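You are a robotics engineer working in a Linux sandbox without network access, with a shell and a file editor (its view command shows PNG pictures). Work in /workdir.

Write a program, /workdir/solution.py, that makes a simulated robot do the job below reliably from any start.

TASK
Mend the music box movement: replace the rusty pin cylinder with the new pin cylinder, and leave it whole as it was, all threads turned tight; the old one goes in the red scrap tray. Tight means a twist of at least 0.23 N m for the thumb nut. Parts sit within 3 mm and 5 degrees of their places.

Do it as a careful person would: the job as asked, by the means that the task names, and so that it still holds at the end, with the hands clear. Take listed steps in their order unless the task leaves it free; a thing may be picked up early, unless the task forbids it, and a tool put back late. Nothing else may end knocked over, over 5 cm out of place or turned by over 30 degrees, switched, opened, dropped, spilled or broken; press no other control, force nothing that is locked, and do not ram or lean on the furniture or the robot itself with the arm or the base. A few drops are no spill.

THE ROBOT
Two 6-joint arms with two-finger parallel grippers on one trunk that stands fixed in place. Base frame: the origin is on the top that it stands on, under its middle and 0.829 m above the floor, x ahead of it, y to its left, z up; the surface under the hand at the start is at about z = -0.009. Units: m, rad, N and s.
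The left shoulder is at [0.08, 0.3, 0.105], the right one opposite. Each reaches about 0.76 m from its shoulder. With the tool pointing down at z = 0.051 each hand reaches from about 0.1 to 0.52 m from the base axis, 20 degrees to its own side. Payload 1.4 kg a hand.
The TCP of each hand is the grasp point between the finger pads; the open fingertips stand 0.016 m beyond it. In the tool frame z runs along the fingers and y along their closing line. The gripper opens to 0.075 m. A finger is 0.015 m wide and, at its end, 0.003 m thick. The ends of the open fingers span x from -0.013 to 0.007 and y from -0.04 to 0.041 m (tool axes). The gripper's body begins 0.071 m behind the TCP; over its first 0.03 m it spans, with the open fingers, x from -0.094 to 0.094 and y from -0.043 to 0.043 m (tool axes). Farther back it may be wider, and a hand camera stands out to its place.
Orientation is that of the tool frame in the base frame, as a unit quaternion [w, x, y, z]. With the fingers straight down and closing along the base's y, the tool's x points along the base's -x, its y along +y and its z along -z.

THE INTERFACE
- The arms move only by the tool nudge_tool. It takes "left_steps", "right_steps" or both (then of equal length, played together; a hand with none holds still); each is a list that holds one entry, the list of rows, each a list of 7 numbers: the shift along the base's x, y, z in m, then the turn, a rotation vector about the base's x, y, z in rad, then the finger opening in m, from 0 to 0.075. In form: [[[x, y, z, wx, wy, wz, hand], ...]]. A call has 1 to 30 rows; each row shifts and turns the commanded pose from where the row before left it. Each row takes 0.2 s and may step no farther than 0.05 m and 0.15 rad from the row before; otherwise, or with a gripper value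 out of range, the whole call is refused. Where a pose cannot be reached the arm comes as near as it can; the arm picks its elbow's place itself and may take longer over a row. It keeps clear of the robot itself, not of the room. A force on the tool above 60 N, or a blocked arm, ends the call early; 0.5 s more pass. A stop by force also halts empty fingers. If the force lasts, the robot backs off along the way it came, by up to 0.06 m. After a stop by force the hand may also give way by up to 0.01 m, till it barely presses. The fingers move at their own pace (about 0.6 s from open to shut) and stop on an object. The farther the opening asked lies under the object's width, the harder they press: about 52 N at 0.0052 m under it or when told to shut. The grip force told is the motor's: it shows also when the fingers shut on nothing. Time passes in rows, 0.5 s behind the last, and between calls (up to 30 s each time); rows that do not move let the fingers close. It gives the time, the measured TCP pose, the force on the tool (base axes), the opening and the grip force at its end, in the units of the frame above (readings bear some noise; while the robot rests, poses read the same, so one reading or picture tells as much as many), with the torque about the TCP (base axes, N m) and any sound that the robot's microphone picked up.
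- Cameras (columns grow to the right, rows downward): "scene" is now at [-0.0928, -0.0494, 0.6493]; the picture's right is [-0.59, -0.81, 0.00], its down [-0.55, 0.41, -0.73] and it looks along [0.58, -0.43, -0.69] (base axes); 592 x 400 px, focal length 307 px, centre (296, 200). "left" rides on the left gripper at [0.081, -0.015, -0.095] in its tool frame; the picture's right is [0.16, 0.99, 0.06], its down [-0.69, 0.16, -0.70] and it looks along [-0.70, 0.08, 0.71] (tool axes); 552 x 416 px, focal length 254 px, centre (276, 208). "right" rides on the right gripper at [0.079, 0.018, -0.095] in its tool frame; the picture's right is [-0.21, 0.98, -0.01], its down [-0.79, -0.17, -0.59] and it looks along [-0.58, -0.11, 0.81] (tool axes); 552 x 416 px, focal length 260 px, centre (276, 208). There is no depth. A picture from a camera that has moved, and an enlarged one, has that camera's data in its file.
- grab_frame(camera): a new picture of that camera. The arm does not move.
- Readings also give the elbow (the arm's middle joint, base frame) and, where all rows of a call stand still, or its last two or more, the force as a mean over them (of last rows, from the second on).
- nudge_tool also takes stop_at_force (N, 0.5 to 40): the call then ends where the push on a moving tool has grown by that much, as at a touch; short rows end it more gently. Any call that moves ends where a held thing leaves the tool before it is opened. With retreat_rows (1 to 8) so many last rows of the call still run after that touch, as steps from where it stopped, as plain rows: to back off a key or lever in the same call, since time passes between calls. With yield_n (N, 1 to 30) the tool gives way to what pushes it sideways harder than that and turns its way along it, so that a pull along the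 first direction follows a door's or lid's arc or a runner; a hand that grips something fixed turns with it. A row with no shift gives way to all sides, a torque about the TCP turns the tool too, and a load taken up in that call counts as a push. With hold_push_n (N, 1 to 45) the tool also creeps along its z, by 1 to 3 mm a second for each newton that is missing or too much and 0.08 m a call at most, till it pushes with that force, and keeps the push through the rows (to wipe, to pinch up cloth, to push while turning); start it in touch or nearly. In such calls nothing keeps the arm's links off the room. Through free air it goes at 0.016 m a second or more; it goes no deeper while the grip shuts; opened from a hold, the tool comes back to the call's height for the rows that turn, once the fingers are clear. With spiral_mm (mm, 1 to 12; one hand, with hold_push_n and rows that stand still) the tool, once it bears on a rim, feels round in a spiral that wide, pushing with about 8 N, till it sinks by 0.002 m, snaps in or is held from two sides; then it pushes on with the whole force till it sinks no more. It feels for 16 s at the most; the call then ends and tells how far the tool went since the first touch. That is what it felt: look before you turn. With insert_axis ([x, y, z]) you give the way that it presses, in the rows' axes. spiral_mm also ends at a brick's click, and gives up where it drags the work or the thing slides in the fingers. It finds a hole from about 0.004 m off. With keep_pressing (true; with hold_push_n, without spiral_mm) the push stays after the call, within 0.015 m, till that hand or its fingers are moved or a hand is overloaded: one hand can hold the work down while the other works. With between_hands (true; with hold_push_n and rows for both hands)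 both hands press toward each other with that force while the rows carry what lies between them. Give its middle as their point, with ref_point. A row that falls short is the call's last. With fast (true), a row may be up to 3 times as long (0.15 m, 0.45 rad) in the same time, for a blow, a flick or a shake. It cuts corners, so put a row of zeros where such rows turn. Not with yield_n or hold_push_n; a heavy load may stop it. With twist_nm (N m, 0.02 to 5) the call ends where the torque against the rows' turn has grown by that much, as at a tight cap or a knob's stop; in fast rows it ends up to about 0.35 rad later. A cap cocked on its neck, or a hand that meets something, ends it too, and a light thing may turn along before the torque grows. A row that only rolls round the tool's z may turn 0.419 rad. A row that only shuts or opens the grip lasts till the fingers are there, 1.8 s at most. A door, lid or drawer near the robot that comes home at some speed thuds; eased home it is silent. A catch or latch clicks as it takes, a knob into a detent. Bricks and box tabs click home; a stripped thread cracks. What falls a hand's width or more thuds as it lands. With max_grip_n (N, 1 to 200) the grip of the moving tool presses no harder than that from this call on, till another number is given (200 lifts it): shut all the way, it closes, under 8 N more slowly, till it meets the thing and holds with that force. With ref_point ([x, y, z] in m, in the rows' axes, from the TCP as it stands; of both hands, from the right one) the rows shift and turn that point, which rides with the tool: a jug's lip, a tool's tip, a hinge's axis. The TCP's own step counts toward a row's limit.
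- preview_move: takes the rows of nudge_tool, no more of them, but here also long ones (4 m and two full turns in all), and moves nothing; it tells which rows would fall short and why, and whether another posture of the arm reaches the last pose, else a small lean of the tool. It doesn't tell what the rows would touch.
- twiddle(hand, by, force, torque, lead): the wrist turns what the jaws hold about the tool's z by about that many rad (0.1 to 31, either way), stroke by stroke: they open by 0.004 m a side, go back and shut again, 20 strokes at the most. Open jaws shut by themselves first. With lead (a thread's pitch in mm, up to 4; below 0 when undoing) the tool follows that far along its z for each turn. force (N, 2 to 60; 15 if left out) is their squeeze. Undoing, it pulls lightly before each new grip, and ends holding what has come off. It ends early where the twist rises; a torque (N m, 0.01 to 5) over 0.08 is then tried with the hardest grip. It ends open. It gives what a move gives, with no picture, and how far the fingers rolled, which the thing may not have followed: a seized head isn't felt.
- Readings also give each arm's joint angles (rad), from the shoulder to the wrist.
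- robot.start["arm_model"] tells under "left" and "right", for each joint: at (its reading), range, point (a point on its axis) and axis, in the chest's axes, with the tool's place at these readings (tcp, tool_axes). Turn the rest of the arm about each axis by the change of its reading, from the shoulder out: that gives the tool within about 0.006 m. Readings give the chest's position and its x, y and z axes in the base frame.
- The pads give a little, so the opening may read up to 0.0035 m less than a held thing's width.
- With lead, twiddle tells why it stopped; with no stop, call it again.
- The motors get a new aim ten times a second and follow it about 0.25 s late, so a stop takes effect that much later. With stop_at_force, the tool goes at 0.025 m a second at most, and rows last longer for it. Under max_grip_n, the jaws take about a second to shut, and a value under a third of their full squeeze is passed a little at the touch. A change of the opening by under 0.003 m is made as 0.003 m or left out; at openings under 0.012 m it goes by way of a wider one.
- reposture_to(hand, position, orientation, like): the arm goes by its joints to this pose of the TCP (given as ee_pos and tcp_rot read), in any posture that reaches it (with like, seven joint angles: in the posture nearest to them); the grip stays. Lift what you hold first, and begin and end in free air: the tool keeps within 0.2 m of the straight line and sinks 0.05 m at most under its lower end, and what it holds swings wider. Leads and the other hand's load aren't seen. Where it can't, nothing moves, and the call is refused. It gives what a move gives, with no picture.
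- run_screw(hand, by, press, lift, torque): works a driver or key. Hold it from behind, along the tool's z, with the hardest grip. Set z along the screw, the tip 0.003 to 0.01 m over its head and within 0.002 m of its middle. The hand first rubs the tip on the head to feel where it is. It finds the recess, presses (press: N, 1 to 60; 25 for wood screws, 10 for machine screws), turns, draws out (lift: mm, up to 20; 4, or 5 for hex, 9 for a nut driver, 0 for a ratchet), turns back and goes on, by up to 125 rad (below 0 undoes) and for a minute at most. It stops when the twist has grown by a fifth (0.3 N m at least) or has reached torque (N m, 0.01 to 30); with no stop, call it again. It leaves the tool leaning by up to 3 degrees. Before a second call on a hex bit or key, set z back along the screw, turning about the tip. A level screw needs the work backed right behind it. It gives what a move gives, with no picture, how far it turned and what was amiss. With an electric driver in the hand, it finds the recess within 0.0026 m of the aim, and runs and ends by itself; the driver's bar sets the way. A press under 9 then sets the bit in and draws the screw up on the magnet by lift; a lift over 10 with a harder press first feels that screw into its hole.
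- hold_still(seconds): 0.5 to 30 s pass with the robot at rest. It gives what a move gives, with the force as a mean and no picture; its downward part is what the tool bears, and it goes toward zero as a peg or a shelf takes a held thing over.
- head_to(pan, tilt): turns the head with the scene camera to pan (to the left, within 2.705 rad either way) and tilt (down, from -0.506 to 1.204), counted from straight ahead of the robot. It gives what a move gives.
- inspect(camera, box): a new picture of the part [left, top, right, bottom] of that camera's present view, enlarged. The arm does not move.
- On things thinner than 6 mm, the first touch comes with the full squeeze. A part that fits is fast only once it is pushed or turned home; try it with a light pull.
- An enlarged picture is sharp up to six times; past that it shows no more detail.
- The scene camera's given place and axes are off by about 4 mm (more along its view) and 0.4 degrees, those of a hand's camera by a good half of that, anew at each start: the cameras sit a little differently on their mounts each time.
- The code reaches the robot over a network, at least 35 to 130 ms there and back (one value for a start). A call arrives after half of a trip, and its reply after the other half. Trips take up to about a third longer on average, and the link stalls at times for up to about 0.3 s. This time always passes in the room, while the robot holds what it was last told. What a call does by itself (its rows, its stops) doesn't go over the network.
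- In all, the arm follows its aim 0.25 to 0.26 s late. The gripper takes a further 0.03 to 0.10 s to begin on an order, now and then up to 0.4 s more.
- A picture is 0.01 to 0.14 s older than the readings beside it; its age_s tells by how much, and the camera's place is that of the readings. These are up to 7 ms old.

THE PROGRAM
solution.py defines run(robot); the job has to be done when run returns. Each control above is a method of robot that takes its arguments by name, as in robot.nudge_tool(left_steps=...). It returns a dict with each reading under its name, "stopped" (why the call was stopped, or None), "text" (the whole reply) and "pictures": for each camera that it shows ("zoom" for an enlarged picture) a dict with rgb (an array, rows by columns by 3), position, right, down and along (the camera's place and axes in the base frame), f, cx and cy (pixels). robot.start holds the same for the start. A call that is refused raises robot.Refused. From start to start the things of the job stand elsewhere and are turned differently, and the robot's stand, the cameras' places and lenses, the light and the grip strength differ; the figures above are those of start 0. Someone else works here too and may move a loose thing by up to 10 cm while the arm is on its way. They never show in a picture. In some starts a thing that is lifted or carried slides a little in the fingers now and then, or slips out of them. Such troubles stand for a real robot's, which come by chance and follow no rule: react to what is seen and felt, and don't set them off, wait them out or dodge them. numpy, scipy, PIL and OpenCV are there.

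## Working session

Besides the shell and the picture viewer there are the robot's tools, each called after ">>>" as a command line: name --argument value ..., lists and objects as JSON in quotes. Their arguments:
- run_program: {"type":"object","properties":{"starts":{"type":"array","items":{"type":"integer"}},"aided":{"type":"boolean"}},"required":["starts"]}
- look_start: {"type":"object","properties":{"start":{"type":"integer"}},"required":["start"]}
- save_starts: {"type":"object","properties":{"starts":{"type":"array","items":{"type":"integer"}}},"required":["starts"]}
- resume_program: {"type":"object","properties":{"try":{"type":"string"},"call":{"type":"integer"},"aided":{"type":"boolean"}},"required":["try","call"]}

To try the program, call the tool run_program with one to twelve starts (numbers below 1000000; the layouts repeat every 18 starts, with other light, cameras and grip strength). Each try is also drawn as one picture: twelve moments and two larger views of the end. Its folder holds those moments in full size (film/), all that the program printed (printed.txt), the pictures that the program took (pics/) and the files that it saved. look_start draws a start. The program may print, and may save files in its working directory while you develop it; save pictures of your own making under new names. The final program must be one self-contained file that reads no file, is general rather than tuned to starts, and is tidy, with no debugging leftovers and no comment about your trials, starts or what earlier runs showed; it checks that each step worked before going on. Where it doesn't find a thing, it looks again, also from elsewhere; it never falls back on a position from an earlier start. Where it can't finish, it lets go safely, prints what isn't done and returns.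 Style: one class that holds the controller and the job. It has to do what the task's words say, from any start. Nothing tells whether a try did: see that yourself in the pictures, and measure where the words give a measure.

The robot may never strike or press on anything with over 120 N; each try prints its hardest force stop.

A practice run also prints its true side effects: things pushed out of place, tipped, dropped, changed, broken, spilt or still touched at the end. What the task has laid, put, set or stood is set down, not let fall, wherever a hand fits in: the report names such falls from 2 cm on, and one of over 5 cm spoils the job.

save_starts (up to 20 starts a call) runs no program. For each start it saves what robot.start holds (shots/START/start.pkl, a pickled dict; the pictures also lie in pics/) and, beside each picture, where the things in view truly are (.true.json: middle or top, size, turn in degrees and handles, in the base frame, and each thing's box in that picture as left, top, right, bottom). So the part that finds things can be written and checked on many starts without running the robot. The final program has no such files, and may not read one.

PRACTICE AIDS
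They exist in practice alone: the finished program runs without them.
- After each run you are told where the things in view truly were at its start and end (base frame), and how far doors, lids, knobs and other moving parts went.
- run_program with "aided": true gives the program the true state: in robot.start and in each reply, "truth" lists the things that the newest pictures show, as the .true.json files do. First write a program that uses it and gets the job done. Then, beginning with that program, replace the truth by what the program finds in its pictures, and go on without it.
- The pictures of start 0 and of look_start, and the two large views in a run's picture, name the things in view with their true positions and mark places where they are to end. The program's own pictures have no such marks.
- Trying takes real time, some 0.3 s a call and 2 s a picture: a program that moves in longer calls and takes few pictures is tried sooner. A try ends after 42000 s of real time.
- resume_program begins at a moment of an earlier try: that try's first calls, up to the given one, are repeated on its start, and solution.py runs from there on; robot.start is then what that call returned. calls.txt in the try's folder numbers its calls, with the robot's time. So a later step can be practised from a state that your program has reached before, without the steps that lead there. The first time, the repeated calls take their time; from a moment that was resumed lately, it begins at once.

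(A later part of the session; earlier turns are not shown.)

```bash
cd /workdir && cat src/c_job.py && cat src/z_dev.py && cat exp_full.py && cat mk.sh final.sh lg lgs dl
```

```text
# ---------------------------------------------------------------- the job

NUTS = ("key side nut", "far side nut")
CYLINDERS = ("rusty cylinder", "new cylinder")
SHAPES = {"board": BOARD, "movement": MOVEMENT, "keeper": KEEPER,
          **dict.fromkeys(NUTS, NUT), **dict.fromkeys(CYLINDERS, CYLINDER)}
# seat: a part's place in the movement; loose: how far over that it rests unscrewed; way_in: the heights through which
# it is lowered; end: how far from its middle it bears; handle: the middle of what the fingers hold; width: how wide
# that is; deep: how far past it the fingertips go.
PARTS = {
    "keeper": part(seat=(0, 0, 46.4), loose=0, way_in=(21, 8, -3), end=63, handle=(22.85, 0, 12.7), width=11, deep=4.5),
    **{name: part(seat=(0, 63 * s, 63.3), loose=5.75, way_in=(17, 2.5), end=0, handle=(0, 0, -4.8), width=23.9, deep=3.2)
       for name, s in zip(NUTS, SIDES)},
    **{name: part(seat=(0, 0, 42.4), loose=0, way_in=(11, -3), end=45, handle=(0, 0, 0), width=22.8, deep=5.5)
       for name in CYLINDERS}}
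# How a fallen part may lie: its turn about its own x and y.
TUMBLES = {"keeper": [*((0, tilt) for tilt in np.linspace(-0.9, 0.9, 7)), (0.25, 0), (-0.25, 0), (0, np.pi / 2)],
           **dict.fromkeys(NUTS, [(0, tilt) for tilt in np.linspace(0, np.pi, 7)]),
           **dict.fromkeys(CYLINDERS, [(tilt, 0) for tilt in np.linspace(-0.72, 0.72, 7)])}
# The half turns after which a part looks much the same.
FLIPS = {"keeper": [(np.pi, 0, 0), (0, 0, np.pi)], **dict.fromkeys(NUTS, [(np.pi, 0, 0)]),
         **dict.fromkeys(CYLINDERS, [(0, 0, np.pi)])}
BAR = np.array([22.85, 27, 2.1]) * MM  # a place on the keeper's bar
CRADLE = np.array([48.2, -119.3, 22.2]) * MM
PITCH = 1 * MM / (2 * np.pi)  # the threads' rise for each radian
TIGHT, TWIST = 0.28, 0.44  # N m over the twist of a free nut: the least that is taken as tight, and what is tried for
ROLL = 2.04  # how far the wrist is rolled either way
LEAN = 0.72  # how far the hand leans to right a fallen part
CLEAR = 0.112  # the hand's height over the mat on its ways
SEEN = 0.5  # the share of an outline that a picture has to bear out
PLAY = np.array([5, 11, 0, -14, 10, 11, 9]) * 1e-3  # how far friction lets each joint trail (rad)
STIFFNESS = np.array([80, 80, 80, 80, 40, 10, 10])  # of each joint (N m / rad)
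DOUBT = np.array([1, 1, 0, 1, 4, 4, 4, 1, 1, 1])  # how far each joint, and the arm's foot along x, y, z, may read wrong
REST = np.zeros(6)


def rise(height):
    return np.r_[height * UP, 0, 0, 0]


def divided(step, most):
    """A step in equal parts, each so many plain rows long at most."""
    count = 1 + int(max(length(step[:3]) / 0.0495, length(step[3:]) / 0.1495) / most)
    return [step / count] * count


def error_effects(jacobian):
    """The tool's shift and turn for an error in each of the doubtful readings."""
    return np.c_[jacobian, np.eye(6, 3)] * DOUBT


class Repair:
    def __init__(self, robot):
        self.robot = robot
        self.arms = {side: SimpleNamespace(side=side, model=robot.start["arm_model"][side], offsets=0 * DOUBT, push=0,
                                           lens=make_view(robot.start["pictures"][side]), opening=0.06, ready=False)
                     for side in ("right", "left")}
        self.arm = self.arms["right"]
        self.take(robot.start)
        for arm in self.arms.values():
            arm.aim, arm.home = arm.read, shifted(arm.read, (-0.08, 0, 0.02))
            arm.mount = arm.given_mount = inverse(arm.read) @ arm.lens["camera"]
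        self.scene = make_view(robot.start["pictures"]["scene"])
        self.things = {}  # name: what holds it, and its pose there
        self.blocked = []  # poses that the hand did not get to
        self.twists = {}  # what each nut was tightened with
        self.scale, self.mat, self.tray = 1.0, 0.004, None

    # ------------------------------------------------------------ the arms

    def take(self, reply):
        self.reply = reply
        for side, arm in self.arms.items():
            axes = Rotation.from_quat(np.roll(reply[side + "_tcp_rot"], -1)).as_matrix()
            arm.read = pose(reply[side + "_ee_pos"], axes)
            arm.jacobian = self.chain(arm.model, reply[side + "_joint angles"])[1]

    def reading(self, name):
        return self.reply[f"{self.arm.side}_{name}"]

    def chain(self, model, angles):
        """The tool's pose at these joint angles, and its shift and turn for a turn of each joint."""
        frame, axes, points = pose(self.reply["chest position"]), [], []
        turns = turn(np.subtract(angles, model["at"])[:, None] * model["axis"])
        for axis, point, spin in zip(model["axis"], model["point"], turns):
            axes.append(frame[:3, :3] @ axis)
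            points.append(carry(frame, point))
            frame = frame @ pose(point - spin @ point, spin)
        tool = frame @ pose(model["tcp"], np.transpose(model["tool_axes"]))
        return tool, np.c_[np.cross(axes, tool[:3, 3] - points), axes].T

    def outward(self, frame):
        return frame[:2, 3] - self.arm.model["point"][0][:2]

    def bearing(self, frame):
        """The heading at which the wrist has as much room to roll either way."""
        return np.arctan2(*self.outward(frame)[::-1])

    def error(self, jacobian):
        """The shift and turn from the pose as read to the true one, in a posture with this jacobian."""
        return np.reshape(error_effects(jacobian) @ self.arm.offsets, (2, 3))

    def believe(self, hand):
        """Takes this as the hand's true pose."""
        change = np.linalg.pinv(error_effects(self.arm.jacobian)) @ between(self.frame("hand"), hand)
        self.arm.offsets = self.arm.offsets + change

    def heading(self, frame):
        return self.bearing(frame) + wrap(yaw_of(frame) - self.bearing(frame))

    def roll(self, frame):
        return self.heading(frame) - self.bearing(frame @ pose(WRIST))

    def posture(self, frame):
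        """With the hand truly at this pose: what the arm reads, its jacobian, and whether it gets there."""
        model = self.arm.model
        limits = 0.99 * np.transpose(model["range"])
        angles = np.array([self.bearing(frame @ pose(WRIST)), *model["at"][1:6], -self.roll(frame)])
        for _ in range(10):
            angles = np.clip(angles, *limits)
            tool, jacobian = self.chain(model, angles)
            read = shifted(frame, *-self.error(jacobian))
            miss = between(tool, read)
            if length(miss) < 0.001:
                return read, jacobian, length(self.outward(read)) > 0.165 and length(self.outward(read @ pose(WRIST))) > 0.13
            angles = angles + np.clip(np.linalg.pinv(jacobian) @ miss, -0.5, 0.5)
        return read, jacobian, False

    def as_read(self, frame):
        return self.posture(frame)[0]

    def reaches(self, frame):
        read, _, reached = self.posture(frame)
        return reached and abs(self.roll(read)) < ROLL + 0.02

    def feasible(self, frame):
        """The pose with the wrist rolled no farther than it goes, and leant outward as far as the arm needs."""
        roll = self.roll(self.as_read(frame))
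        frame = shifted(frame, 0, (np.clip(roll, -ROLL, ROLL) - roll) * UP)
        if length(self.outward(frame)) < 0.3:
            return frame
        axis = np.cross([*unit(self.outward(frame)), 0], UP)
        return next(filter(self.reaches, (shifted(frame, 0, a * axis) for a in np.arange(0, 0.7, 0.04))), frame)

    # ------------------------------------------------------------ moving

    def command(self, aim, push):
        """The pose to ask for, so that the soft joints press the hand down with that force at its aim."""
        if not push:
            return aim
        jacobian = self.posture(aim)[1]
        return shifted(aim, *np.split(-push * jacobian @ (jacobian[2] / STIFFNESS), 2))

    def play(self, rows, **options):
        """Runs rows, each a step of the hand, a new opening of the fingers or a new push. Tells why they stopped."""
        arm, steps = self.arm, []
        aim, opening, push = arm.aim, arm.opening, arm.push
        command = self.command(aim, push)
        for row in rows:
            if np.isscalar(row):
                opening = row
            elif isinstance(row, dict):
                push = row["push"]
            else:
                aim = shifted(aim, row[:3], row[3:])
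            before, command = command, self.command(aim, push)
            for step in divided(between(before, command), 3 if options.get("fast") else 1):
                steps.append([*map(float, step.round(9)), float(opening)])
        self.take(self.robot.nudge_tool(**{arm.side + "_steps": [steps]}, **options))
        astray = self.reply["stopped"] or "out of reach" in self.reply["text"]
        arm.aim, arm.opening, arm.push = (arm.read, opening, 0) if astray else (aim, opening, push)
        for name in self.held():
            if self.reading("opening") < PARTS[name].width - 0.009:
                self.note(name, self.frame(name), "room")
                raise LookupError(f"the {name} slipped out of the fingers")
        return self.reply["stopped"]

    def way(self, *goals, pace=0.03):
        """Rows that lead the hand through these poses."""
        aims, start = [self.arm.aim], self.frame("aim")
        for end in goals:
            roll = self.heading(end) - self.heading(start)
            shift, lean = np.split(between(shifted(start, 0, roll * UP), end), 2)
            count = int(np.ceil(max(1, length(shift) / pace, (abs(roll) + length(lean)) / (10 * pace))))
            for share in np.arange(1, count + 1) / count:
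                frame = shifted(shifted(start, share * shift, share * roll * UP), 0, share * lean)
                aims.append(self.as_read(self.feasible(frame)))
            start = end
        return [step for a, b in zip(aims, aims[1:]) for step in divided(between(a, b), 2.2)]

    def quiver(self, frame, first=2.2, count=10):
        """Rows of a fading to and fro at this pose, which frees the joints from their friction."""
        swings = np.r_[0, np.linspace(first, 0.8, count) * (-1) ** np.arange(count, 0, -1), 0]
        return list(np.outer(np.diff(swings), self.posture(frame)[1] @ PLAY))

    def go(self, *goals, pace=0.03):
        rows = self.way(*goals, pace=pace)
        while rows and not self.play(rows[:30], fast=True):
            del rows[:30]

    def above(self, frame):
        return shifted(frame, max(self.mat + CLEAR - frame[2, 3], 0) * UP)

    def travel(self, goal):
        """Up, across and down to a pose in free air. What the hand misses by, beyond friction, is an error in its aim."""
        self.go(self.above(self.frame("hand")), self.above(goal), goal)
        miss = self.ease()[:3]
        if length(self.reading("ft_force")) < 10:
            self.arm.aim = shifted(self.arm.aim, miss - np.clip(miss, -0.007, 0.007))

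    def ease(self):
        """A row that takes all push and twist off the hand."""
        return between(self.arm.aim, self.arm.read)

    def settle(self, goal, tolerance=1.3 * MM):
        """Brings the hand to rest at a pose. Unless something is in the way, the miss shows where it really aims."""
        for _ in range(3):
            self.play(self.way(goal) + self.quiver(goal), fast=True)
            miss = self.ease()
            self.log('settle', miss[:3] * 1000, np.degrees(miss[3:]), 'F%.1f' % length(self.reading("ft_force")))  # DEV
            if length(self.reading("ft_force")) > 4 and length(miss[:3]) > 0.003:
                return
            self.arm.aim = shifted(self.arm.aim, np.clip(0.6 * miss[:3], -0.003, 0.003), 0.5 * miss[3:])
            if length(between(self.frame("hand"), goal)[:3] * [1, 1, 0.5]) < tolerance:
                return

    def glide(self, height):
        """Straight up or down, slowly, and quivering so that the hand keeps to the line."""
        goal = shifted(self.frame("aim"), height * UP)
        rows = self.way(goal, pace=max(0.002, abs(height) / 25)) + [REST] * 2
        self.play(np.add(rows, self.quiver(goal, 1.0, len(rows) - 1)), fast=True)

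    def hover(self, frame):
        """Takes the hand over a place, or as near to that as suits the arm."""
        outward = self.outward(frame)
        frame = shifted(frame, [*unit(outward) * np.clip(length(outward), 0.2, 0.43) - outward, 0])
        self.travel(pose((*frame[:2, 3], self.mat + CLEAR), hand_down(self.bearing(frame))))

    def use(self, side):
        """Goes on with that arm. At first it learns how its camera sits and how far its joints read wrong."""
        if self.arm.side != side and self.arm.ready:
            self.travel(self.arm.home)
        self.arm = self.arms[side]
        if not self.arm.ready:
            self.hover(self.frame("movement"))
            self.calibrate()
            self.overlook()
            self.arm.ready = True

    # ------------------------------------------------------------ where things are

    @staticmethod
    def need(result, trouble):
        if not result:
            raise RuntimeError(trouble)
        return result

    def frame(self, name):
        if name == "room":
            return np.eye(4)
        if name in ("hand", "aim"):
            return shifted(self.arm.read if name == "hand" else self.arm.aim, *self.error(self.arm.jacobian))
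        holder, local = self.things[name]
        return self.frame(holder) @ local

    def holder(self, name):
        return self.things[name][0]

    def held(self):
        return [name for name in self.things if self.holder(name) == "hand"]

    def note(self, name, frame, holder=None):
        holder = holder or self.holder(name)
        self.things[name] = holder, inverse(self.frame(holder)) @ frame

    def shape(self, name):
        return self.tray if name == "tray" else scaled(SHAPES[name], self.scale)

    def seat(self, name, height=0.0):
        return self.frame("movement") @ pose(PARTS[name].seat * self.scale + height * UP)

    def level(self, name):
        """A part's pose, taken as level unless it clearly leans."""
        frame = self.frame(name)
        return frame if frame[2, 2] < 0.99 and self.holder(name) == "room" else flat(frame[:3, 3], yaw_of(frame))

    def stance(self, name, spin=(0, 0, 0)):
        """The pose of a part that is turned like this and rests on the ground at the origin."""
        frame = pose(axes=turn(spin))
        return shifted(frame, -corners(self.shape(name), frame)[:, 2].min() * UP)

    def height(self, name):
        """How far a part is over its seat."""
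        return self.frame(name)[2, 3] - self.seat(name)[2, 3]

    def misfit(self, name, target):
        """Shift and turn from a part to a target, without the turn of a round part about its own axis."""
        frame = self.frame(name)
        miss = between(frame, target)
        if name != "keeper":
            axis = 2 if name in NUTS else 1
            miss[3:] = np.cross(frame[:3, axis], target[:3, axis])
        return miss

< truncated lines 307-364 >
... * leeway[0], others, 2, False)
            found, support = max((found, support), best_fit(view, shape, starts, leeway, others, known), key=second)
            if not 0.3 < support < SEEN + 0.12:
                break
        self.note(name, known)
        d = between(known, found); self.log(name[:8], d[:3] * 1000, np.degrees(d[3:]), 'S%.2f' % support + '*' * (share < 1), 'hand', (inverse(self.frame("hand")) @ found)[:3, 3] * 1000)  # DEV
        return found, support

    def sight(self, shift=0.004, lean=0.015):
        """Looks at the movement. It stands level, so what differs in height and lean is the arm's error.

        When an arm sees it for the first time, all that differs is taken as that arm's error.
        """
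        view = self.look(corners(self.shape("movement"), self.frame("movement")), 2.5 * shift)
        found, support = self.match(view, "movement", np.repeat([shift, lean], 3))
        if support < SEEN + 0.15:
            wider = self.match(view, "movement", [0.012, 0.012, shift, 2 * lean, 2 * lean, 0.4])
            found, support = max((found, support), wider, key=second)
        if support < SEEN + 0.06:
            return None
        if self.arm.ready:
            self.note("movement", flat((*found[:2, 3], self.mat), yaw_of(found)))
        self.believe(self.frame("movement") @ inverse(found) @ self.frame("hand"))
        view["camera"] = self.frame("hand") @ self.arm.mount
        return view

    def overlook(self):
        """Looks at the movement from above. If it is gone from there, the head's camera looks for it."""
        for _ in range(3):
            self.hover(self.frame("movement") @ pose((-0.02, 0, 0)))
            view = self.sight(0.008, 0.02 if self.arm.ready else 0.06)
            if view:
                return view
            self.travel(self.arm.home)
            self.find_movement()
        raise RuntimeError("the hand's camera does not show the movement")

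    def measure(self, name, view=None, shift=0.002, lean=0.002, yaw=0.02):
        """Corrects a part's pose from a picture. Tells how well it showed, or 0 if it did not."""
        own = view is None
        view = view or self.look(corners(self.shape(name), self.frame(name)), 0.004 + 3 * shift)
        leeway = [shift, shift, min(shift, 0.003), lean, lean, 0.001 if name in NUTS else yaw]
        found, support = self.match(view, name, leeway)
        if support < SEEN:
            return 0.0
        if own and self.holder(name) == "movement":
            slide = between(self.frame(name), found)[:3] * [1, 1, 0]
            self.note("movement", shifted(self.frame("movement"), slide))
        self.note(name, found)
        return support

    # ------------------------------------------------------------ finding

    def find_mat(self):
        for side in (-0.15, 0.25, -0.5):
            self.face(np.array([0.33, side, 0]))
            mats = [patch for patch in patches(self.scene, green(cv2.blur(self.scene["rgb"], (3, 3))), self.mat)
                    if 0.1 < patch[1] < 0.3 and 0.15 < patch[2] < 0.6 and length(patch[0][:2, 3]) < 0.65]
            if mats:
                return max(mats, key=lambda patch: patch[3])[0]
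        raise RuntimeError("the repair board is not in sight")

    def find_movement(self):
        """Finds the movement on the mat with the head's camera, and its size from the height that it seems to have."""
        mat, shape = self.find_mat(), self.shape("movement")
        for name in self.things:
            if self.holder(name) == "movement":
                shape = shape + placed(self.shape(name), self.things[name][1])
        leeway = [0.02, 0.02, 0.03, 0.005, 0.005, 0.1]
        spots = [mat @ pose((x, y, 0)) for x in (-0.05, 0.05) for y in np.arange(-2, 3) * 0.1]
        for yaws in (np.arange(-3, 4) * 0.1, np.arange(63) * 0.1):
            view = self.look(carry(mat, oblong(-0.13, 0.2, -0.26, 0.26, 0)), scene=True)
            starts = search(view, shape, [spot @ flat(0, yaw) for spot in spots for yaw in yaws], 0.06, count=6)
            found, support = best_fit(view, shape, starts, leeway, ())
            self.log('scene movement', found[:3, 3] * 1000, round(support, 2))  # DEV
            view = self.look(corners(shape, found), 0.015, scene=True)
            eye = view["camera"][:3, 3]
            guesses = [shifted(found, share * (found[:3, 3] - eye)) for share in (-0.03, -0.015, 0, 0.015, 0.03)]
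            found, support = best_fit(view, shape, search(view, shape, guesses, 0.01, level=False), leeway, ())
            self.log('scene movement', found[:3, 3] * 1000, round(support, 2))  # DEV
            if support > SEEN:
                share = (eye[2] - self.mat) / (eye[2] - found[2, 3])
                self.note("movement", flat(eye + share * (found[:3, 3] - eye), yaw_of(found)), "room")
                return share
        raise RuntimeError("the movement is not in sight")

    def find_board(self):
        mat, shape, others = self.find_mat(), self.shape("board"), self.bodies("board")
        for yaws in (np.arange(-3, 4) * 0.015, np.arange(-30, 31) * 0.02):
            view = self.look(carry(mat, oblong(-0.13, 0.15, -0.26, 0.26, 0)), scene=True)
            guesses = [mat @ flat(0, end + yaw) @ pose((0, y, 0))
                       for y in (-0.06, -0.02, 0.02, 0.06) for end in (0, np.pi) for yaw in yaws]
            starts = search(view, shape, guesses, 0.03, others, 6)
            found, support = best_fit(view, shape, starts, [0.01, 0.01, 0.002, 0.005, 0.005, 0.03], others)
            self.log('scene board', found[:3, 3] * 1000, np.degrees([yaw_of(found)]), round(support, 2))  # DEV
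            if support > SEEN:
                break
        self.need(support > 0.6 * SEEN, "the repair board's edges are not in sight")
        self.note("board", flat((*found[:2, 3], self.mat), yaw_of(found)), "room")
        return view

    def spot_tray(self, view):
        """Looks for a red patch of the tray's size. How red it shows depends on the camera, so several hues are tried."""
        hue, saturation, _ = cv2.split(cv2.cvtColor(np.float32(cv2.blur(view["rgb"], (3, 3))), cv2.COLOR_RGB2HSV))
        trays = [(frame, width, span) for limit in range(-4, 24, 3)
                 for frame, width, span, area in patches(view, ((hue + 30) % 360 < limit + 30) & (saturation > 0.4),
                                                         self.mat + 0.014)
                 if 0.055 < width < 0.098 and 0.11 < span < 0.175 and area > 0.88 * width * span
                 and length(frame[:2, 3] - self.frame("board")[:2, 3]) < 0.28
                 and length(frame[:2, 3] - self.frame("movement")[:2, 3]) > 0.07]
        self.log('tray', len(trays), [np.r_[t[0][:2, 3] * 1000, np.degrees(yaw_of(t[0])), t[1] * 1000, t[2] * 1000] for t in trays[len(trays) // 2:][:1]])  # DEV
        if trays:
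            frame, width, span = trays[len(trays) // 2]
            self.tray = open_box(width / 2 / MM, span / 2 / MM, 17, 3)
            self.note("tray", flat((*frame[:2, 3], self.mat), yaw_of(frame)), "room")
        return bool(trays)

    def lookouts(self, name):
        """Hovers where a thing was seen last, then over the board and round it."""
        spots = [self.frame(name)] if name in self.things else []
        spots += [self.frame("board") @ pose((x, y, 0)) for x, y in (
            (-0.03, -0.11), (0.06, -0.11), (-0.06, 0.08), (0.04, 0.08), (-0.02, -0.2), (-0.13, 0), (0, 0.2))]
        for spot in spots:
            self.hover(spot)
            yield spot

    def find_tray(self):
        for _ in self.lookouts("tray"):
            if self.spot_tray(self.look()) or self.spot_tray(self.look(self.frame("board")[:3, 3], 0.25, scene=True)):
                return
        raise RuntimeError("the scrap tray is not in sight")

    def survey(self):
        for name in ("keeper", "rusty cylinder", *NUTS):
            self.things[name] = "movement", pose(PARTS[name].seat)
        self.scale *= self.find_movement()
        for name in ("keeper", "rusty cylinder", *NUTS):
            self.note(name, self.seat(name))
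        self.spot_tray(self.find_board())
        self.note("new cylinder", self.frame("board") @ pose(CRADLE * self.scale), "room")
        self.use("right")
        if "tray" not in self.things:
            self.find_tray()


# ================================================================ development harness
import pickle, time, sys, traceback, copy
np.set_printoptions(precision=1, suppress=True, linewidth=200)


def light(v):
    return {k: x for k, x in v.items() if k not in ('tones', 'maps', 'rgb')}


class Spy:
    def __init__(self, robot, job):
        self._r, self._j, self.start, self.Refused = robot, job, robot.start, robot.Refused

    def __getattr__(self, name):
        def call(**kw):
            j = self._j
            j.finish()
            j.n += 1
            try:
                r = getattr(self._r, name)(**kw)
            except Exception as e:
                j.log('  #%d REFUSED' % j.n, name, e); raise
            new = r.get('truth') or []; j.truth = [t for t in j.truth or [] if t['name'] not in {u['name'] for u in new}] + new
            if name == 'grab_frame': j.pending = (make_view(r['pictures'][kw['camera']]), j.n)
            h = j.arm.side
            if h + '_ee_pos' in r:
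                kw = dict(kw); kw.pop('fast', 0)
                if h + '_steps' in kw:
                    a = np.array(kw.pop(h + '_steps')[0]); s = a[:, :6].sum(0)
                    kw[h[0]] = '%s %s n%d op%.0f' % (np.round(s[:3] * 1000, 1), np.round(np.degrees(s[3:]), 1), len(a), a[-1, 6] * 1000)
                extra = [l for l in r['text'].split('\n') if not l.startswith(('left_', 'right_', 'chest', 'head', 'time', 'stopped in', 'right joints', 'left joints'))]
                w, x, y, z = r[h + '_tcp_rot']; R = Rotation.from_quat([x, y, z, w]).as_matrix() @ hand_down(0).T
                j.log('  #%d' % j.n, name.replace('nudge_tool', ''), *['%s=%s' % (k[:5], round(v, 2) if isinstance(v, float) else v) for k, v in kw.items()], '-> t%d' % r['time'], np.array(r[h + '_ee_pos']) * 1000,
                      np.round(Rotation.from_matrix(R).as_euler('zyx', degrees=True)[::-1], 1), 'F', np.round(r[h + '_ft_force']).astype(int), 'Mz', r[h + '_moment'][2], 'op %.1f' % (r[h + '_opening'] * 1000), int(r[h + '_grip_force']),
                      (r['stopped'] or '').replace('; the commanded pose is now the measured one', '; RESET'), extra or '')
            return r
        return call


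class Dev(Repair):
    done, until, blocked, twists = 0, None, [], {}

    def mark(self, step, name):
        self.tell(('cylinder', 'keeper', 'nut')); self.log('=====', self.done, step.__name__, name, 'after call', self.n)

    def __init__(self, robot, resume=None):
        self.f, self.sf, self.n, self.pending, self.truth = open('log.txt', 'w'), open('states.pkl', 'wb'), 0, None, robot.start.get('truth')
        if resume:
            self.robot = Spy(robot, self)
            with open('../%s/states.pkl' % resume[0], 'rb') as f:
                while True:
                    n, st = pickle.load(f)
                    if n == resume[1]: break
            self.__dict__.update(st)
            self.take(self.robot.hold_still(seconds=0.5))
        else:
            super().__init__(Spy(robot, self))
            for a in self.arms.values(): a.lens = light(a.lens)

    def log(self, *a):
        print(*a, file=self.f, flush=True)

    def look(self, *a, **k):
        v = super().look(*a, **k); self.pending = (v, self.n); print('#%d' % self.n, end=' ', file=self.f); return v

    def true(self, name):
        return sorted([t for t in self.truth if t['name'] == name and 'centre' in t], key=lambda t: t['centre'][1])

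    def tell(self, keys=('cylinder', 'keeper', 'nut', 'movement', 'board')):
        if self.truth: self.log('TRUE', *['%s %s y%d t%s;' % (t['name'][:5], np.array(t['centre']) * 1000, t['yaw'], t['tilt']) for t in self.truth if 'centre' in t and any(k in t['name'] for k in keys)])

    def finish(self):
        if self.pending:
            v, n = self.pending; self.pending = None
            at = {n: self.frame(n) for n in self.things} if 'movement' in self.things else {}
            pickle.dump({'view': {**light(v), 'rgb': v['rgb']}, 'at': at, 'read': self.arm.read, 'side': self.arm.side, 'mount': self.arm.mount, 'mat': self.mat, 'q': self.reading('joint angles'), 'scale': self.scale, 'tool': self.frame('hand'), 'opening': self.reading('opening'), 'truth': self.truth, 'tray': self.tray}, open('v%03d.pkl' % n, 'wb'))
        st = {k: v for k, v in self.__dict__.items() if k not in ('robot', 'f', 'sf', 'pending', 'reply')}; st['scene'] = light(self.scene)
        pickle.dump((self.n, st), self.sf); self.sf.flush()
def run(robot):
    j=Dev(robot)
    try:
        j.work(); j.tell()
        if j.done==10:
            name=NUTS[1]; a,b=j.sweep(name); h=max(a,(a+b)/2-.3); j.reach(name,j.nut_grip(name,h)); j.bear_down(name,h,20); M=[]
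            for _ in range(10): j.play(j.rolls(0.025)); M.append(j.reading('moment')[2])
            j.log('LOOSEN',M); j.let_up(name); j.travel(j.arm.home)
    finally: j.finish()
#!/bin/bash
cd /workdir; cat src/a_geom.py src/b_parts.py src/c_job.py src/d_job.py src/z_dev.py exp.py > solution.py; python3 -m py_compile solution.py; date
#!/bin/bash
# builds the final, self-contained solution.py
cd /workdir; python3 - <<'PY'
text = ''.join(open('src/%s.py' % n).read() for n in ('a_geom', 'b_parts', 'c_job', 'd_job'))
out = []
for line in text.split('\n'):
    if line.endswith('# DEV'): continue
    if line.endswith('# DEV1'): line = line[4:-len('  # DEV1')]
    out.append(line)
head = open('src/head.txt').read()
open('solution.py', 'w').write(head + '\n'.join(out).rstrip('\n') + '\n\n\ndef run(robot):\n    Repair(robot).work()\n')
PY
python3 -m py_compile solution.py; grep -nE "DEV|self\.log|traceback|pickle|open\(" solution.py; wc solution.py; date
#!/bin/bash
# lg run [sed range]
f=$(ls -d /workdir/runs/$1 2>/dev/null || ls -d /workdir/runs/$1* | head -1)
tr -s ' ' < $f/log.txt | tr -d ',' | sed 's/\[ /[/g; s/ \]/]/g; s/-0\.\([] ]\)/0\1/g; s/\.\([] ]\)/\1/g' | sed -n "${2:-1,\$}p"
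#!/bin/bash
# short log: lgs run from to (call numbers)
/workdir/lg $1 | awk -v a=$2 -v b=$3 'match($0,/^ ?#[0-9]+/){n=substr($0,RSTART,RLENGTH); gsub(/[ #]/,"",n); n+=0} n>=a && n<=b' | grep -vE "File|~~|raise|self\.|^$|TROUB|return|^settle|^merits" | sed 's/ -> t[0-9]*/ ->/; s/max_g=/g/; s/stopped in row//; s/(right hand): //; s/the torque grew by the amount asked/TWIST/; s/twist=0.15/tw/; s/ \[0 0 0\] S/ S/' | cut -c1-${4:-170}
#!/bin/bash
# drop summary
/workdir/lg $1 | grep -A1 -E --no-group-separator -e "^DROP" -e "^SKIP" -e "^=====" -e "^[A-Za-z]*Error" -e "^FOUND" -e "lean -?[2-9][0-9]" -e "lean -?1[0-9][0-9]" 2>/dev/null | awk '/^TRUE/{if(p)print; p=0; next} /^FOUND/{p=1;print;next} /^(DROP|SKIP|=====|[A-Za-z]*Error|parking)/{p=0;print}' | grep -v "test drop" | cut -c1-130
```

```bash
cd /workdir && sed -n 275,370p src/d_job.py
```

```text
            self.settle(goal)
        self.blocked.append(goal)
        raise LookupError(f"the fingers do not get round the {name}")

    def reach(self, name, grip):
        """Brings the open fingers round a part, looking at it on the way."""
        self.arm.opening = self.opening(name)
        self.travel(drawn_back(self.level(name) @ grip, 0.03))
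        if self.holder(name) == "movement":
            self.see(name, self.sight())
        else:
            self.see(name, shift=0.004, lean=0.02, yaw=0.05)
        over = drawn_back(self.level(name) @ grip, 0.022)
        if length(between(self.frame("hand"), over)[:2]) > 0.003:
            self.settle(over, 0.003)
        self.settle(self.level(name) @ grip)

    def lift(self, name):
        self.note(name, self.frame(name), "hand")
        self.glide(PARTS[name].way_in[0] - PARTS[name].loose + 0.002)

    def pick_up(self, name, grip):
        self.need(grip is not None, f"no hand can take the {name}")
        self.reach(name, grip)
        self.close_in(name, grip)
        self.play([0], max_grip_n=40)
        if self.reading("opening") > self.width(name) + 1.2 * MM:
            self.blocked.append(self.frame("hand"))
            self.let_go(name, self.holder(name))
            raise LookupError(f"the fingers caught something besides the {name}")
        self.lift(name)
        self.see_held(name)

    def see_held(self, name):
        """Measures how a part sits in the fingers."""
        return self.measure(name, lean=0.03, yaw=0.03) or self.measure(name, shift=0.004, lean=0.15, yaw=0.15)

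    def hand_for(self, name, target=pose()):
        """The hand's pose that brings the held part to the target. With a nut, the hand takes the target's heading."""
        grip = inverse(self.things[name][1])
        return target @ flat(0, -yaw_of(grip) if name in NUTS else 0) @ grip

    def let_go(self, name, holder):
        self.note(name, self.frame(name), holder)
        self.play([self.ease(), self.opening(name)], fast=True)
        self.go(shifted(self.frame("aim"), 0.03 * UP), pace=0.012)

    def touch_down(self, depth):
        """Lowers the hand by that much at most, till something bears it."""
        for _ in range(int(depth / 0.004)):
            if self.ease()[2] > 0.0055:
                return
            self.play([rise(-0.004)])

    def set_down(self, name, target):
        self.travel(self.hand_for(name, shifted(target, 0.016 * UP)))
        self.see_held(name)
        self.go(*(self.hand_for(name, shifted(target, height * UP)) for height in (0.01, -0.006)), pace=0.004)
        self.touch_down(0.02)
        self.let_go(name, "room")
        self.see(name, shift=0.003, lean=0.03, yaw=0.05)

    def park(self, name):
        self.travel(self.above(self.hand_for(name, self.parking(name, self.hand_for(name), np.empty((0, 3))))))
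        self.see_held(name)
        view = self.look()
        self.measure("board", view, shift=0.004)
        self.spot_tray(view)
        self.set_down(name, self.parking(name, self.hand_for(name), self.clutter(view)))

    def line_up(self, name, offset):
        """Holds a part at this offset from its seat."""
        for _ in range(5):
            if not self.sight():
                self.overlook()
                self.travel(self.hand_for(name, self.seat(name) @ offset))
            self.see_held(name)
            miss = self.misfit(name, self.seat(name) @ offset)
            self.log('LINE', miss[:3] * 1000, np.degrees(miss[3:]))  # DEV
            if length(miss * [1, 1, 0.2, 0.01, 0.01, 0.05]) < 0.85 * MM:
                return
            self.settle(self.hand_for(name, self.seat(name) @ offset))

    def sinks(self, name):
        """Lowers a part into its seat, and looks whether all of it went in."""
        way_in = PARTS[name].way_in
        for upper, lower in zip(way_in, way_in[1:]):
            self.glide(lower - upper)
            self.sight()
            self.see_held(name)
            ends = carry(inverse(self.seat(name)) @ self.frame(name), np.outer(SIDES, (0, PARTS[name].end, 0)))
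            self.log('SINK', ends[0] * 1000, ends[1] * 1000)  # DEV
            if ends[:, 2].max() > max(lower + 5 * MM, 3 * MM, 1.6 * PARTS[name].loose) or length(ends[:, :2].mean(0)) > 3 * MM:
                return False
        return True
```

```bash
cd /workdir && sed -n 305,368p src/c_job.py; ./lgs 050_start85 56 80; echo; ./lgs 050_start87 70 92
```

```text
        return miss

    def bodies(self, *but):
        return [(self.shape(name), self.frame(name)) for name in self.things if name not in but]

    def screens(self, name):
        """What may hide a thing."""
        return self.bodies(name, "board", "tray") + [(fingers(self.reading("opening")), self.frame("hand"))]

    def obstacles(self, *but):
        return self.bodies("board", *but) + [(self.shape("board")[2:] + AROUND, self.frame("board")),
                                             (scaled(KEY, self.scale), self.frame("movement"))]

    # ------------------------------------------------------------ seeing

    def look(self, points=None, margin=0.008, scene=False):
        """A new picture, enlarged to these points."""
        arm = self.arm
        lens = self.scene if scene else {**arm.lens, "camera": self.frame("hand") @ arm.mount}
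        pixels = np.array([[0, 0], lens["size"]])
        if points is not None:
            around = np.reshape(points, (-1, 1, 3)) + margin * np.array(oblong(-1, 1, -1, 1, 0))
            pixels = np.clip(project(lens, around.reshape(-1, 3)), *pixels)
        size = np.round(lens["size"] * np.clip(np.max(np.ptp(pixels, axis=0) / lens["size"]), 1 / 6, 1))
        corner = np.clip(np.round((pixels.max(0) + pixels.min(0) - size) / 2), 0, lens["size"] - size)
        reply = self.robot.inspect(camera="scene" if scene else arm.side, box=[int(v) for v in (*corner, *corner + size)])
        view = make_view(reply["pictures"]["zoom"])
        if not scene:
            arm.read = view["camera"] @ inverse(arm.given_mount)
            view["camera"] = self.frame("hand") @ arm.mount
        return view

    def face(self, point):
        x, y, z = point - self.scene["camera"][:3, 3]
        self.take(self.robot.head_to(pan=float(np.arctan2(y, x)), tilt=float(min(np.arctan2(-z, np.hypot(x, y)), 1.2))))
        self.take(self.robot.hold_still(seconds=0.5))
        self.scene = make_view(self.robot.grab_frame(camera="scene")["pictures"]["scene"])

    def calibrate(self):
        """Finds the camera's place on the hand from how it sees the fingers."""
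        shape = fingers(self.reading("opening"), True)
        view = {**self.look(corners(shape, self.frame("hand")), 0.004), "camera": self.arm.given_mount}
        starts = search(view, shape, [np.eye(4)], 0.008, level=False)
        found, support = best_fit(view, shape, starts, [0.003] * 3 + [1e-5] * 3, (), np.eye(4))
        self.log('calib', found[:3, 3] * 1000, round(support, 2))  # DEV
        if support > 0.4:
            self.arm.mount = inverse(found) @ self.arm.given_mount

    def match(self, view, name, leeway):
        """The pose near the known one at which the view shows a thing best, and how well it shows there."""
        shape, known = self.shape(name), self.frame(name)
        ray = unit(known[:3, 3] - view["camera"][:3, 3])
        found, support = known, 0.0
        for share in (1, 0.4, 0.25):
            spins = np.linspace(-1, 1, 5 + 2 * int(share * leeway[5] / 0.08)) if leeway[5] > 0.04 else [0]
            self.note(name, found)
            others, starts = self.screens(name), [found]
            for depth in np.arange(-2, 3) * share * leeway[2]:
                guesses = [shifted(found, depth * ray, share * spin * leeway[5] * UP) for spin in spins]
                starts += search(view, shape, guesses, 3 * share * leeway[0], others, 2, False)
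            found, support = max((found, support), best_fit(view, shape, starts, leeway, others, known), key=second)
            if not 0.3 < support < SEEN + 0.12:
                break
        self.note(name, known)
#56 key side [-0.3 -0.1 0.6] S0.75 hand [-2.6 -1.2 9.3]
 #57 g40 r=[-11.8 -7.6 -19.2] [-2.6 4.3 0] n2 op0 -> [311.6 -294.1 76.2] [0.9 2.8 -112.3] F [0 1 12] Mz -0.13 op 22.0 36 
 #58 r=[-1.5 7.7 0.3] [26.8 -1.3 222.2] n10 op0 -> [309 -298.7 75.7] [0.5 4 109.9] F [0 0 12] Mz -0.06 op 22.0 36 
 #59 r=[12.3 -0.6 18.8] [-12.1 -1.7 -223.2] n24 op37 -> [311 -292.2 75.9] [1 2.6 -112.3] F [-1 0 -1] Mz 0.03 op 36.9 0 
#60 key side [0.3 0.1 0.5] S0.78 hand [-2.4 0.8 7.6]
 #61 g40 r=[-11.8 -7.6 -19.1] [-2.6 4.3 0] n2 op0 -> [311.4 -294.3 75.1] [0.7 2.7 -112.5] F [2 1 11] Mz -0.04 op 22.0 35 
 #62 r=[-1.5 7.7 0.3] [26.8 -1.3 222.2] n10 op0 -> [309 -298.4 74.3] [0.4 3.8 110] F [2 0 11] Mz -0.06 op 22.0 35 
 #63 r=[13.6 -1 19.9] [-12.1 -1.6 -223.2] n24 op37 -> [312.5 -293.9 77.2] [1.1 2.5 -112.3] F [-1 0 -1] Mz 0.0 op 36.9 0 
#64 key side [0.2 -0.9 0] S0.75 hand [-2.1 -0.8 9.1]
 #65 g40 r=[-11.8 -7.5 -19.2] [-2.6 4.3 0] n2 op0 -> [312 -294.9 76.7] [0.6 2.8 -112.3] F [2 2 12] Mz -0.09 op 22.0 36 
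 #66 r=[-1.5 7.7 0.3] [26.8 -1.4 222.2] n10 op0 -> [308.6 -298.7 75.8] [1.1 4.1 110.1] F [1 0 12] Mz -0.08 op 22.0 36 
 #67 r=[12.6 -0.4 18.9] [-12.1 -1.6 -223.2] n24 op37 -> [311.8 -293.6 77.6] [1.1 2.5 -112.3] F [-1 0 0] Mz -0.02 op 37.2 0 
#68 key side [0.1 0.2 0] S0.78 hand [-2 0 9.3]
 #69 g40 r=[-11.8 -7.5 -19.1] [-2.6 4.3 0] n2 op0 -> [311.6 -294.8 76.8] [0.7 2.8 -112.3] F [0 0 12] Mz 0.01 op 21.7 35 
 #70 r=[-1.5 7.7 0.3] [26.8 -1.4 222.2] n10 op0 -> [308.8 -298.3 76] [0.9 4 110] F [-1 0 11] Mz -0.05 op 21.7 35 
 #71 r=[13.1 -0.5 18.7] [-12.1 -1.6 -223.2] n24 op37 -> [311.8 -294 77.3] [1 2.5 -112.3] F [-1 0 1] Mz 0.04 op 37.6 0 
#72 key side [-0.6 -0.1 -0.2] S0.77 hand [-1.7 -0.3 9.3]
 #73 g40 r=[-3.1 -2 1.8] [4.9 -1.8 111.6] n8 op0 -> [302.6 -296.4 79.7] [1.1 3.6 -2.6] F [-6 -1 -1] Mz -0.17 op 21.7 36 
 #74 r=[1 -4.1 12.3] [5.1 -0.7 111.6] n8 op0 -> [284.3 -308.1 88.1] [-0.9 9 105.6] F [1 1 -2] Mz -0.63 op 21.7 36 
#75 movement [-10.8 -3.4 1.6] [0.6 -0.7 -0.1] S0.12 hand [-56.1 -49.1 80.5]
movement [-19.1 -35.1 -7.1] [2 -1.6 16.3] S0.14 hand [-28 -32.8 90.8]
#76 key side [2.4 -5.4 -0.4] [-0.6 -0.3 0] S0.76 hand [-1.4 0.1 9.4]
 #77 r=[0 0 -4] [0 0 0] n1 op0 -> [308.4 -302.5 86.2] [-0.1 4 110.3] F [4 1 -1] Mz -0.02 op 21.7 36 
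 #78 r=[0 0 -4] [0 0 0] n1 op0 -> [309.5 -301.9 83.4] [-0.1 3.7 110.5] F [2 -1 1] Mz -0.03 op 21.7 37 
 #79 r=[0 0 -4] [0 0 0] n1 op0 -> [309.1 -301.7 80.1] [0 3.6 110.5] F [3 1 1] Mz 0.01 op 21.7 36 
 #80 r=[0 0 -4] [0 0 0] n1 op0 -> [309.1 -302.1 77] [-0.1 3.5 110.5] F [3 0 0] Mz -0.02 op 21.7 37 

#70 key side [0.1 -0.2 0.1] S0.75 hand [-1.8 1 9.6]
 #71 r=[-2 -1.2 -0.6] [0 -0.1 0.6] n12 op39 -> [370.6 -210 90.2] [1.5 -2.4 -96.5] F [-3 0 -2] Mz -0.01 op 38.3 0 
 #72 r=[1.7 1.1 -0.8] [0 -0.1 0.2] n12 op39 -> [373 -208.3 89.5] [1.6 -2.6 -96.4] F [0 0 0] Mz 0.04 op 38.3 0 
#73 key side [-0.2 0.9 -0.2] S0.75 hand [-0.6 0.1 8.6]
 #74 g40 r=[-3.2 0.3 -3.2] [-4.6 -3 111.6] n8 op0 -> [371 -206.4 85.9] [2.9 -2.5 14.7] F [-4 -1 1] Mz -0.08 op 22.8 32 
 #75 r=[1.1 -0.9 16.4] [-4 -3.8 111.6] n8 op0 -> [373.1 -208.3 102.1] [2.2 -1.6 126.5] F [3 2 0] Mz -0.06 op 22.8 33 
#76 movement [-1.7 4.1 0.3] [1.3 -0.2 0.1] S0.73 hand [-66.1 -26.5 92.1]
#77 key side [-0.6 -0.2 -0.7] [-0.5 0.1 0] S0.78 hand [-0.7 0.2 8.7]
parking keeper [-84 60] gap 15.7 0 lean 0 yaw 13
parking key side nut [-64 170] gap 13.2 0 lean 0 yaw 11
 #78 r=[-135.1 161.4 18.8] [4.1 7.7 -116.7] n9 op0 -> [234.2 -48.4 121.2] [4.1 -0.6 10.4] F [2 2 1] Mz 0.0 op 22.8 33 
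#79 key side [-0.2 0 0.3] [0.1 0.2 0] S0.79 hand [-0.4 0.2 8.3]
#80 board [0.4 1.5 1] S0.76 hand [-67.1 -167.9 111.4]
tray 0 []
parking keeper [-84 60] gap 15.7 0 lean 0 yaw 13
parking key side nut [-68 170] gap 13.2 0 lean 0 yaw 11
 #81 r=[-2.8 1.4 -73.9] [-0.1 -0.2 0] n5 op0 -> [233.6 -46.1 51.5] [4.8 -1.3 9.9] F [0 1 2] Mz -0.02 op 22.8 32 
#82 key side [0.1 0 -0.1] [0.1 -0.2 0] S0.76 hand [-0.5 0.2 8.5]
 #83 r=[0.1 0.2 -21.9] [-0.1 0.2 0] n6 op0 -> [233.7 -45.7 31] [4.8 -1.3 9.9] F [0 0 2] Mz -0.03 op 22.8 32 
 #84 r=[0.5 0.2 5.6] [0.9 -0.2 -0.3] n2 op39 -> [233.6 -45.9 31.4] [4.8 -1.2 9.9] F [1 2 0] Mz 0.0 op 38.9 0 
 #85 r=[-0.2 -0.2 30] [0 0 0] n3 op39 -> [232 -48.5 55.9] [4.2 -0.7 9.9] F [1 -1 -2] Mz 0.0 op 38.9 0 
#86 key side [0.6 -0.7 0.3] [-0.9 0.3 0] S0.77 hand [-3 1.9 33.5]
TRUE new p [411 -320 31] y-79 t0; beari [366 -145 65] y-76 t0; thumb [341 -85 68] y107 t0; thumb [240 -57 14] y-128 t0; rusty [357 -147 51] y-76 t0;
===== 0 lay_aside far side nut after call 86
 #87 r=[104 -29.8 54.3] [0.8 5.3 -84.5] n9 op39 -> [337.2 -75.9 121.6] [4.2 -2.8 -74] F [0 1 1] Mz 0.04 op 38.9 0 
#88 movement [2.1 -3.4 -0.5] [-1 0.1 -0.4] S0.75 hand [-70.4 -4.3 109.1]
far side [0.2 -0.9 1] S0.74 hand [-5.6 1.5 44.5]
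 #89 r=[3.1 -2.3 -8.7] [-1 0.1 -0.4] n12 op39 -> [339.6 -79.5 106.7] [2.7 -1.8 -75.2] F [-3 -2 -3] Mz -0.04 op 38.9 0 
 #90 r=[0.7 1 -22.1] [0 0 0] n12 op39 -> [340 -78.8 82.9] [2.6 -1.5 -75.3] F [1 1 0] Mz 0.01 op 38.9 0 
 #91 r=[0.4 0.5 1] [0 -0.1 0.1] n12 op39 -> [340.2 -79 84.6] [2.7 -1.6 -75] F [-2 -1 -1] Mz 0.01 op 38.9 0 
#92 far side [-0.4 -0.1 1.2] S0.67 hand [-0.6 0.7 6.7]
```

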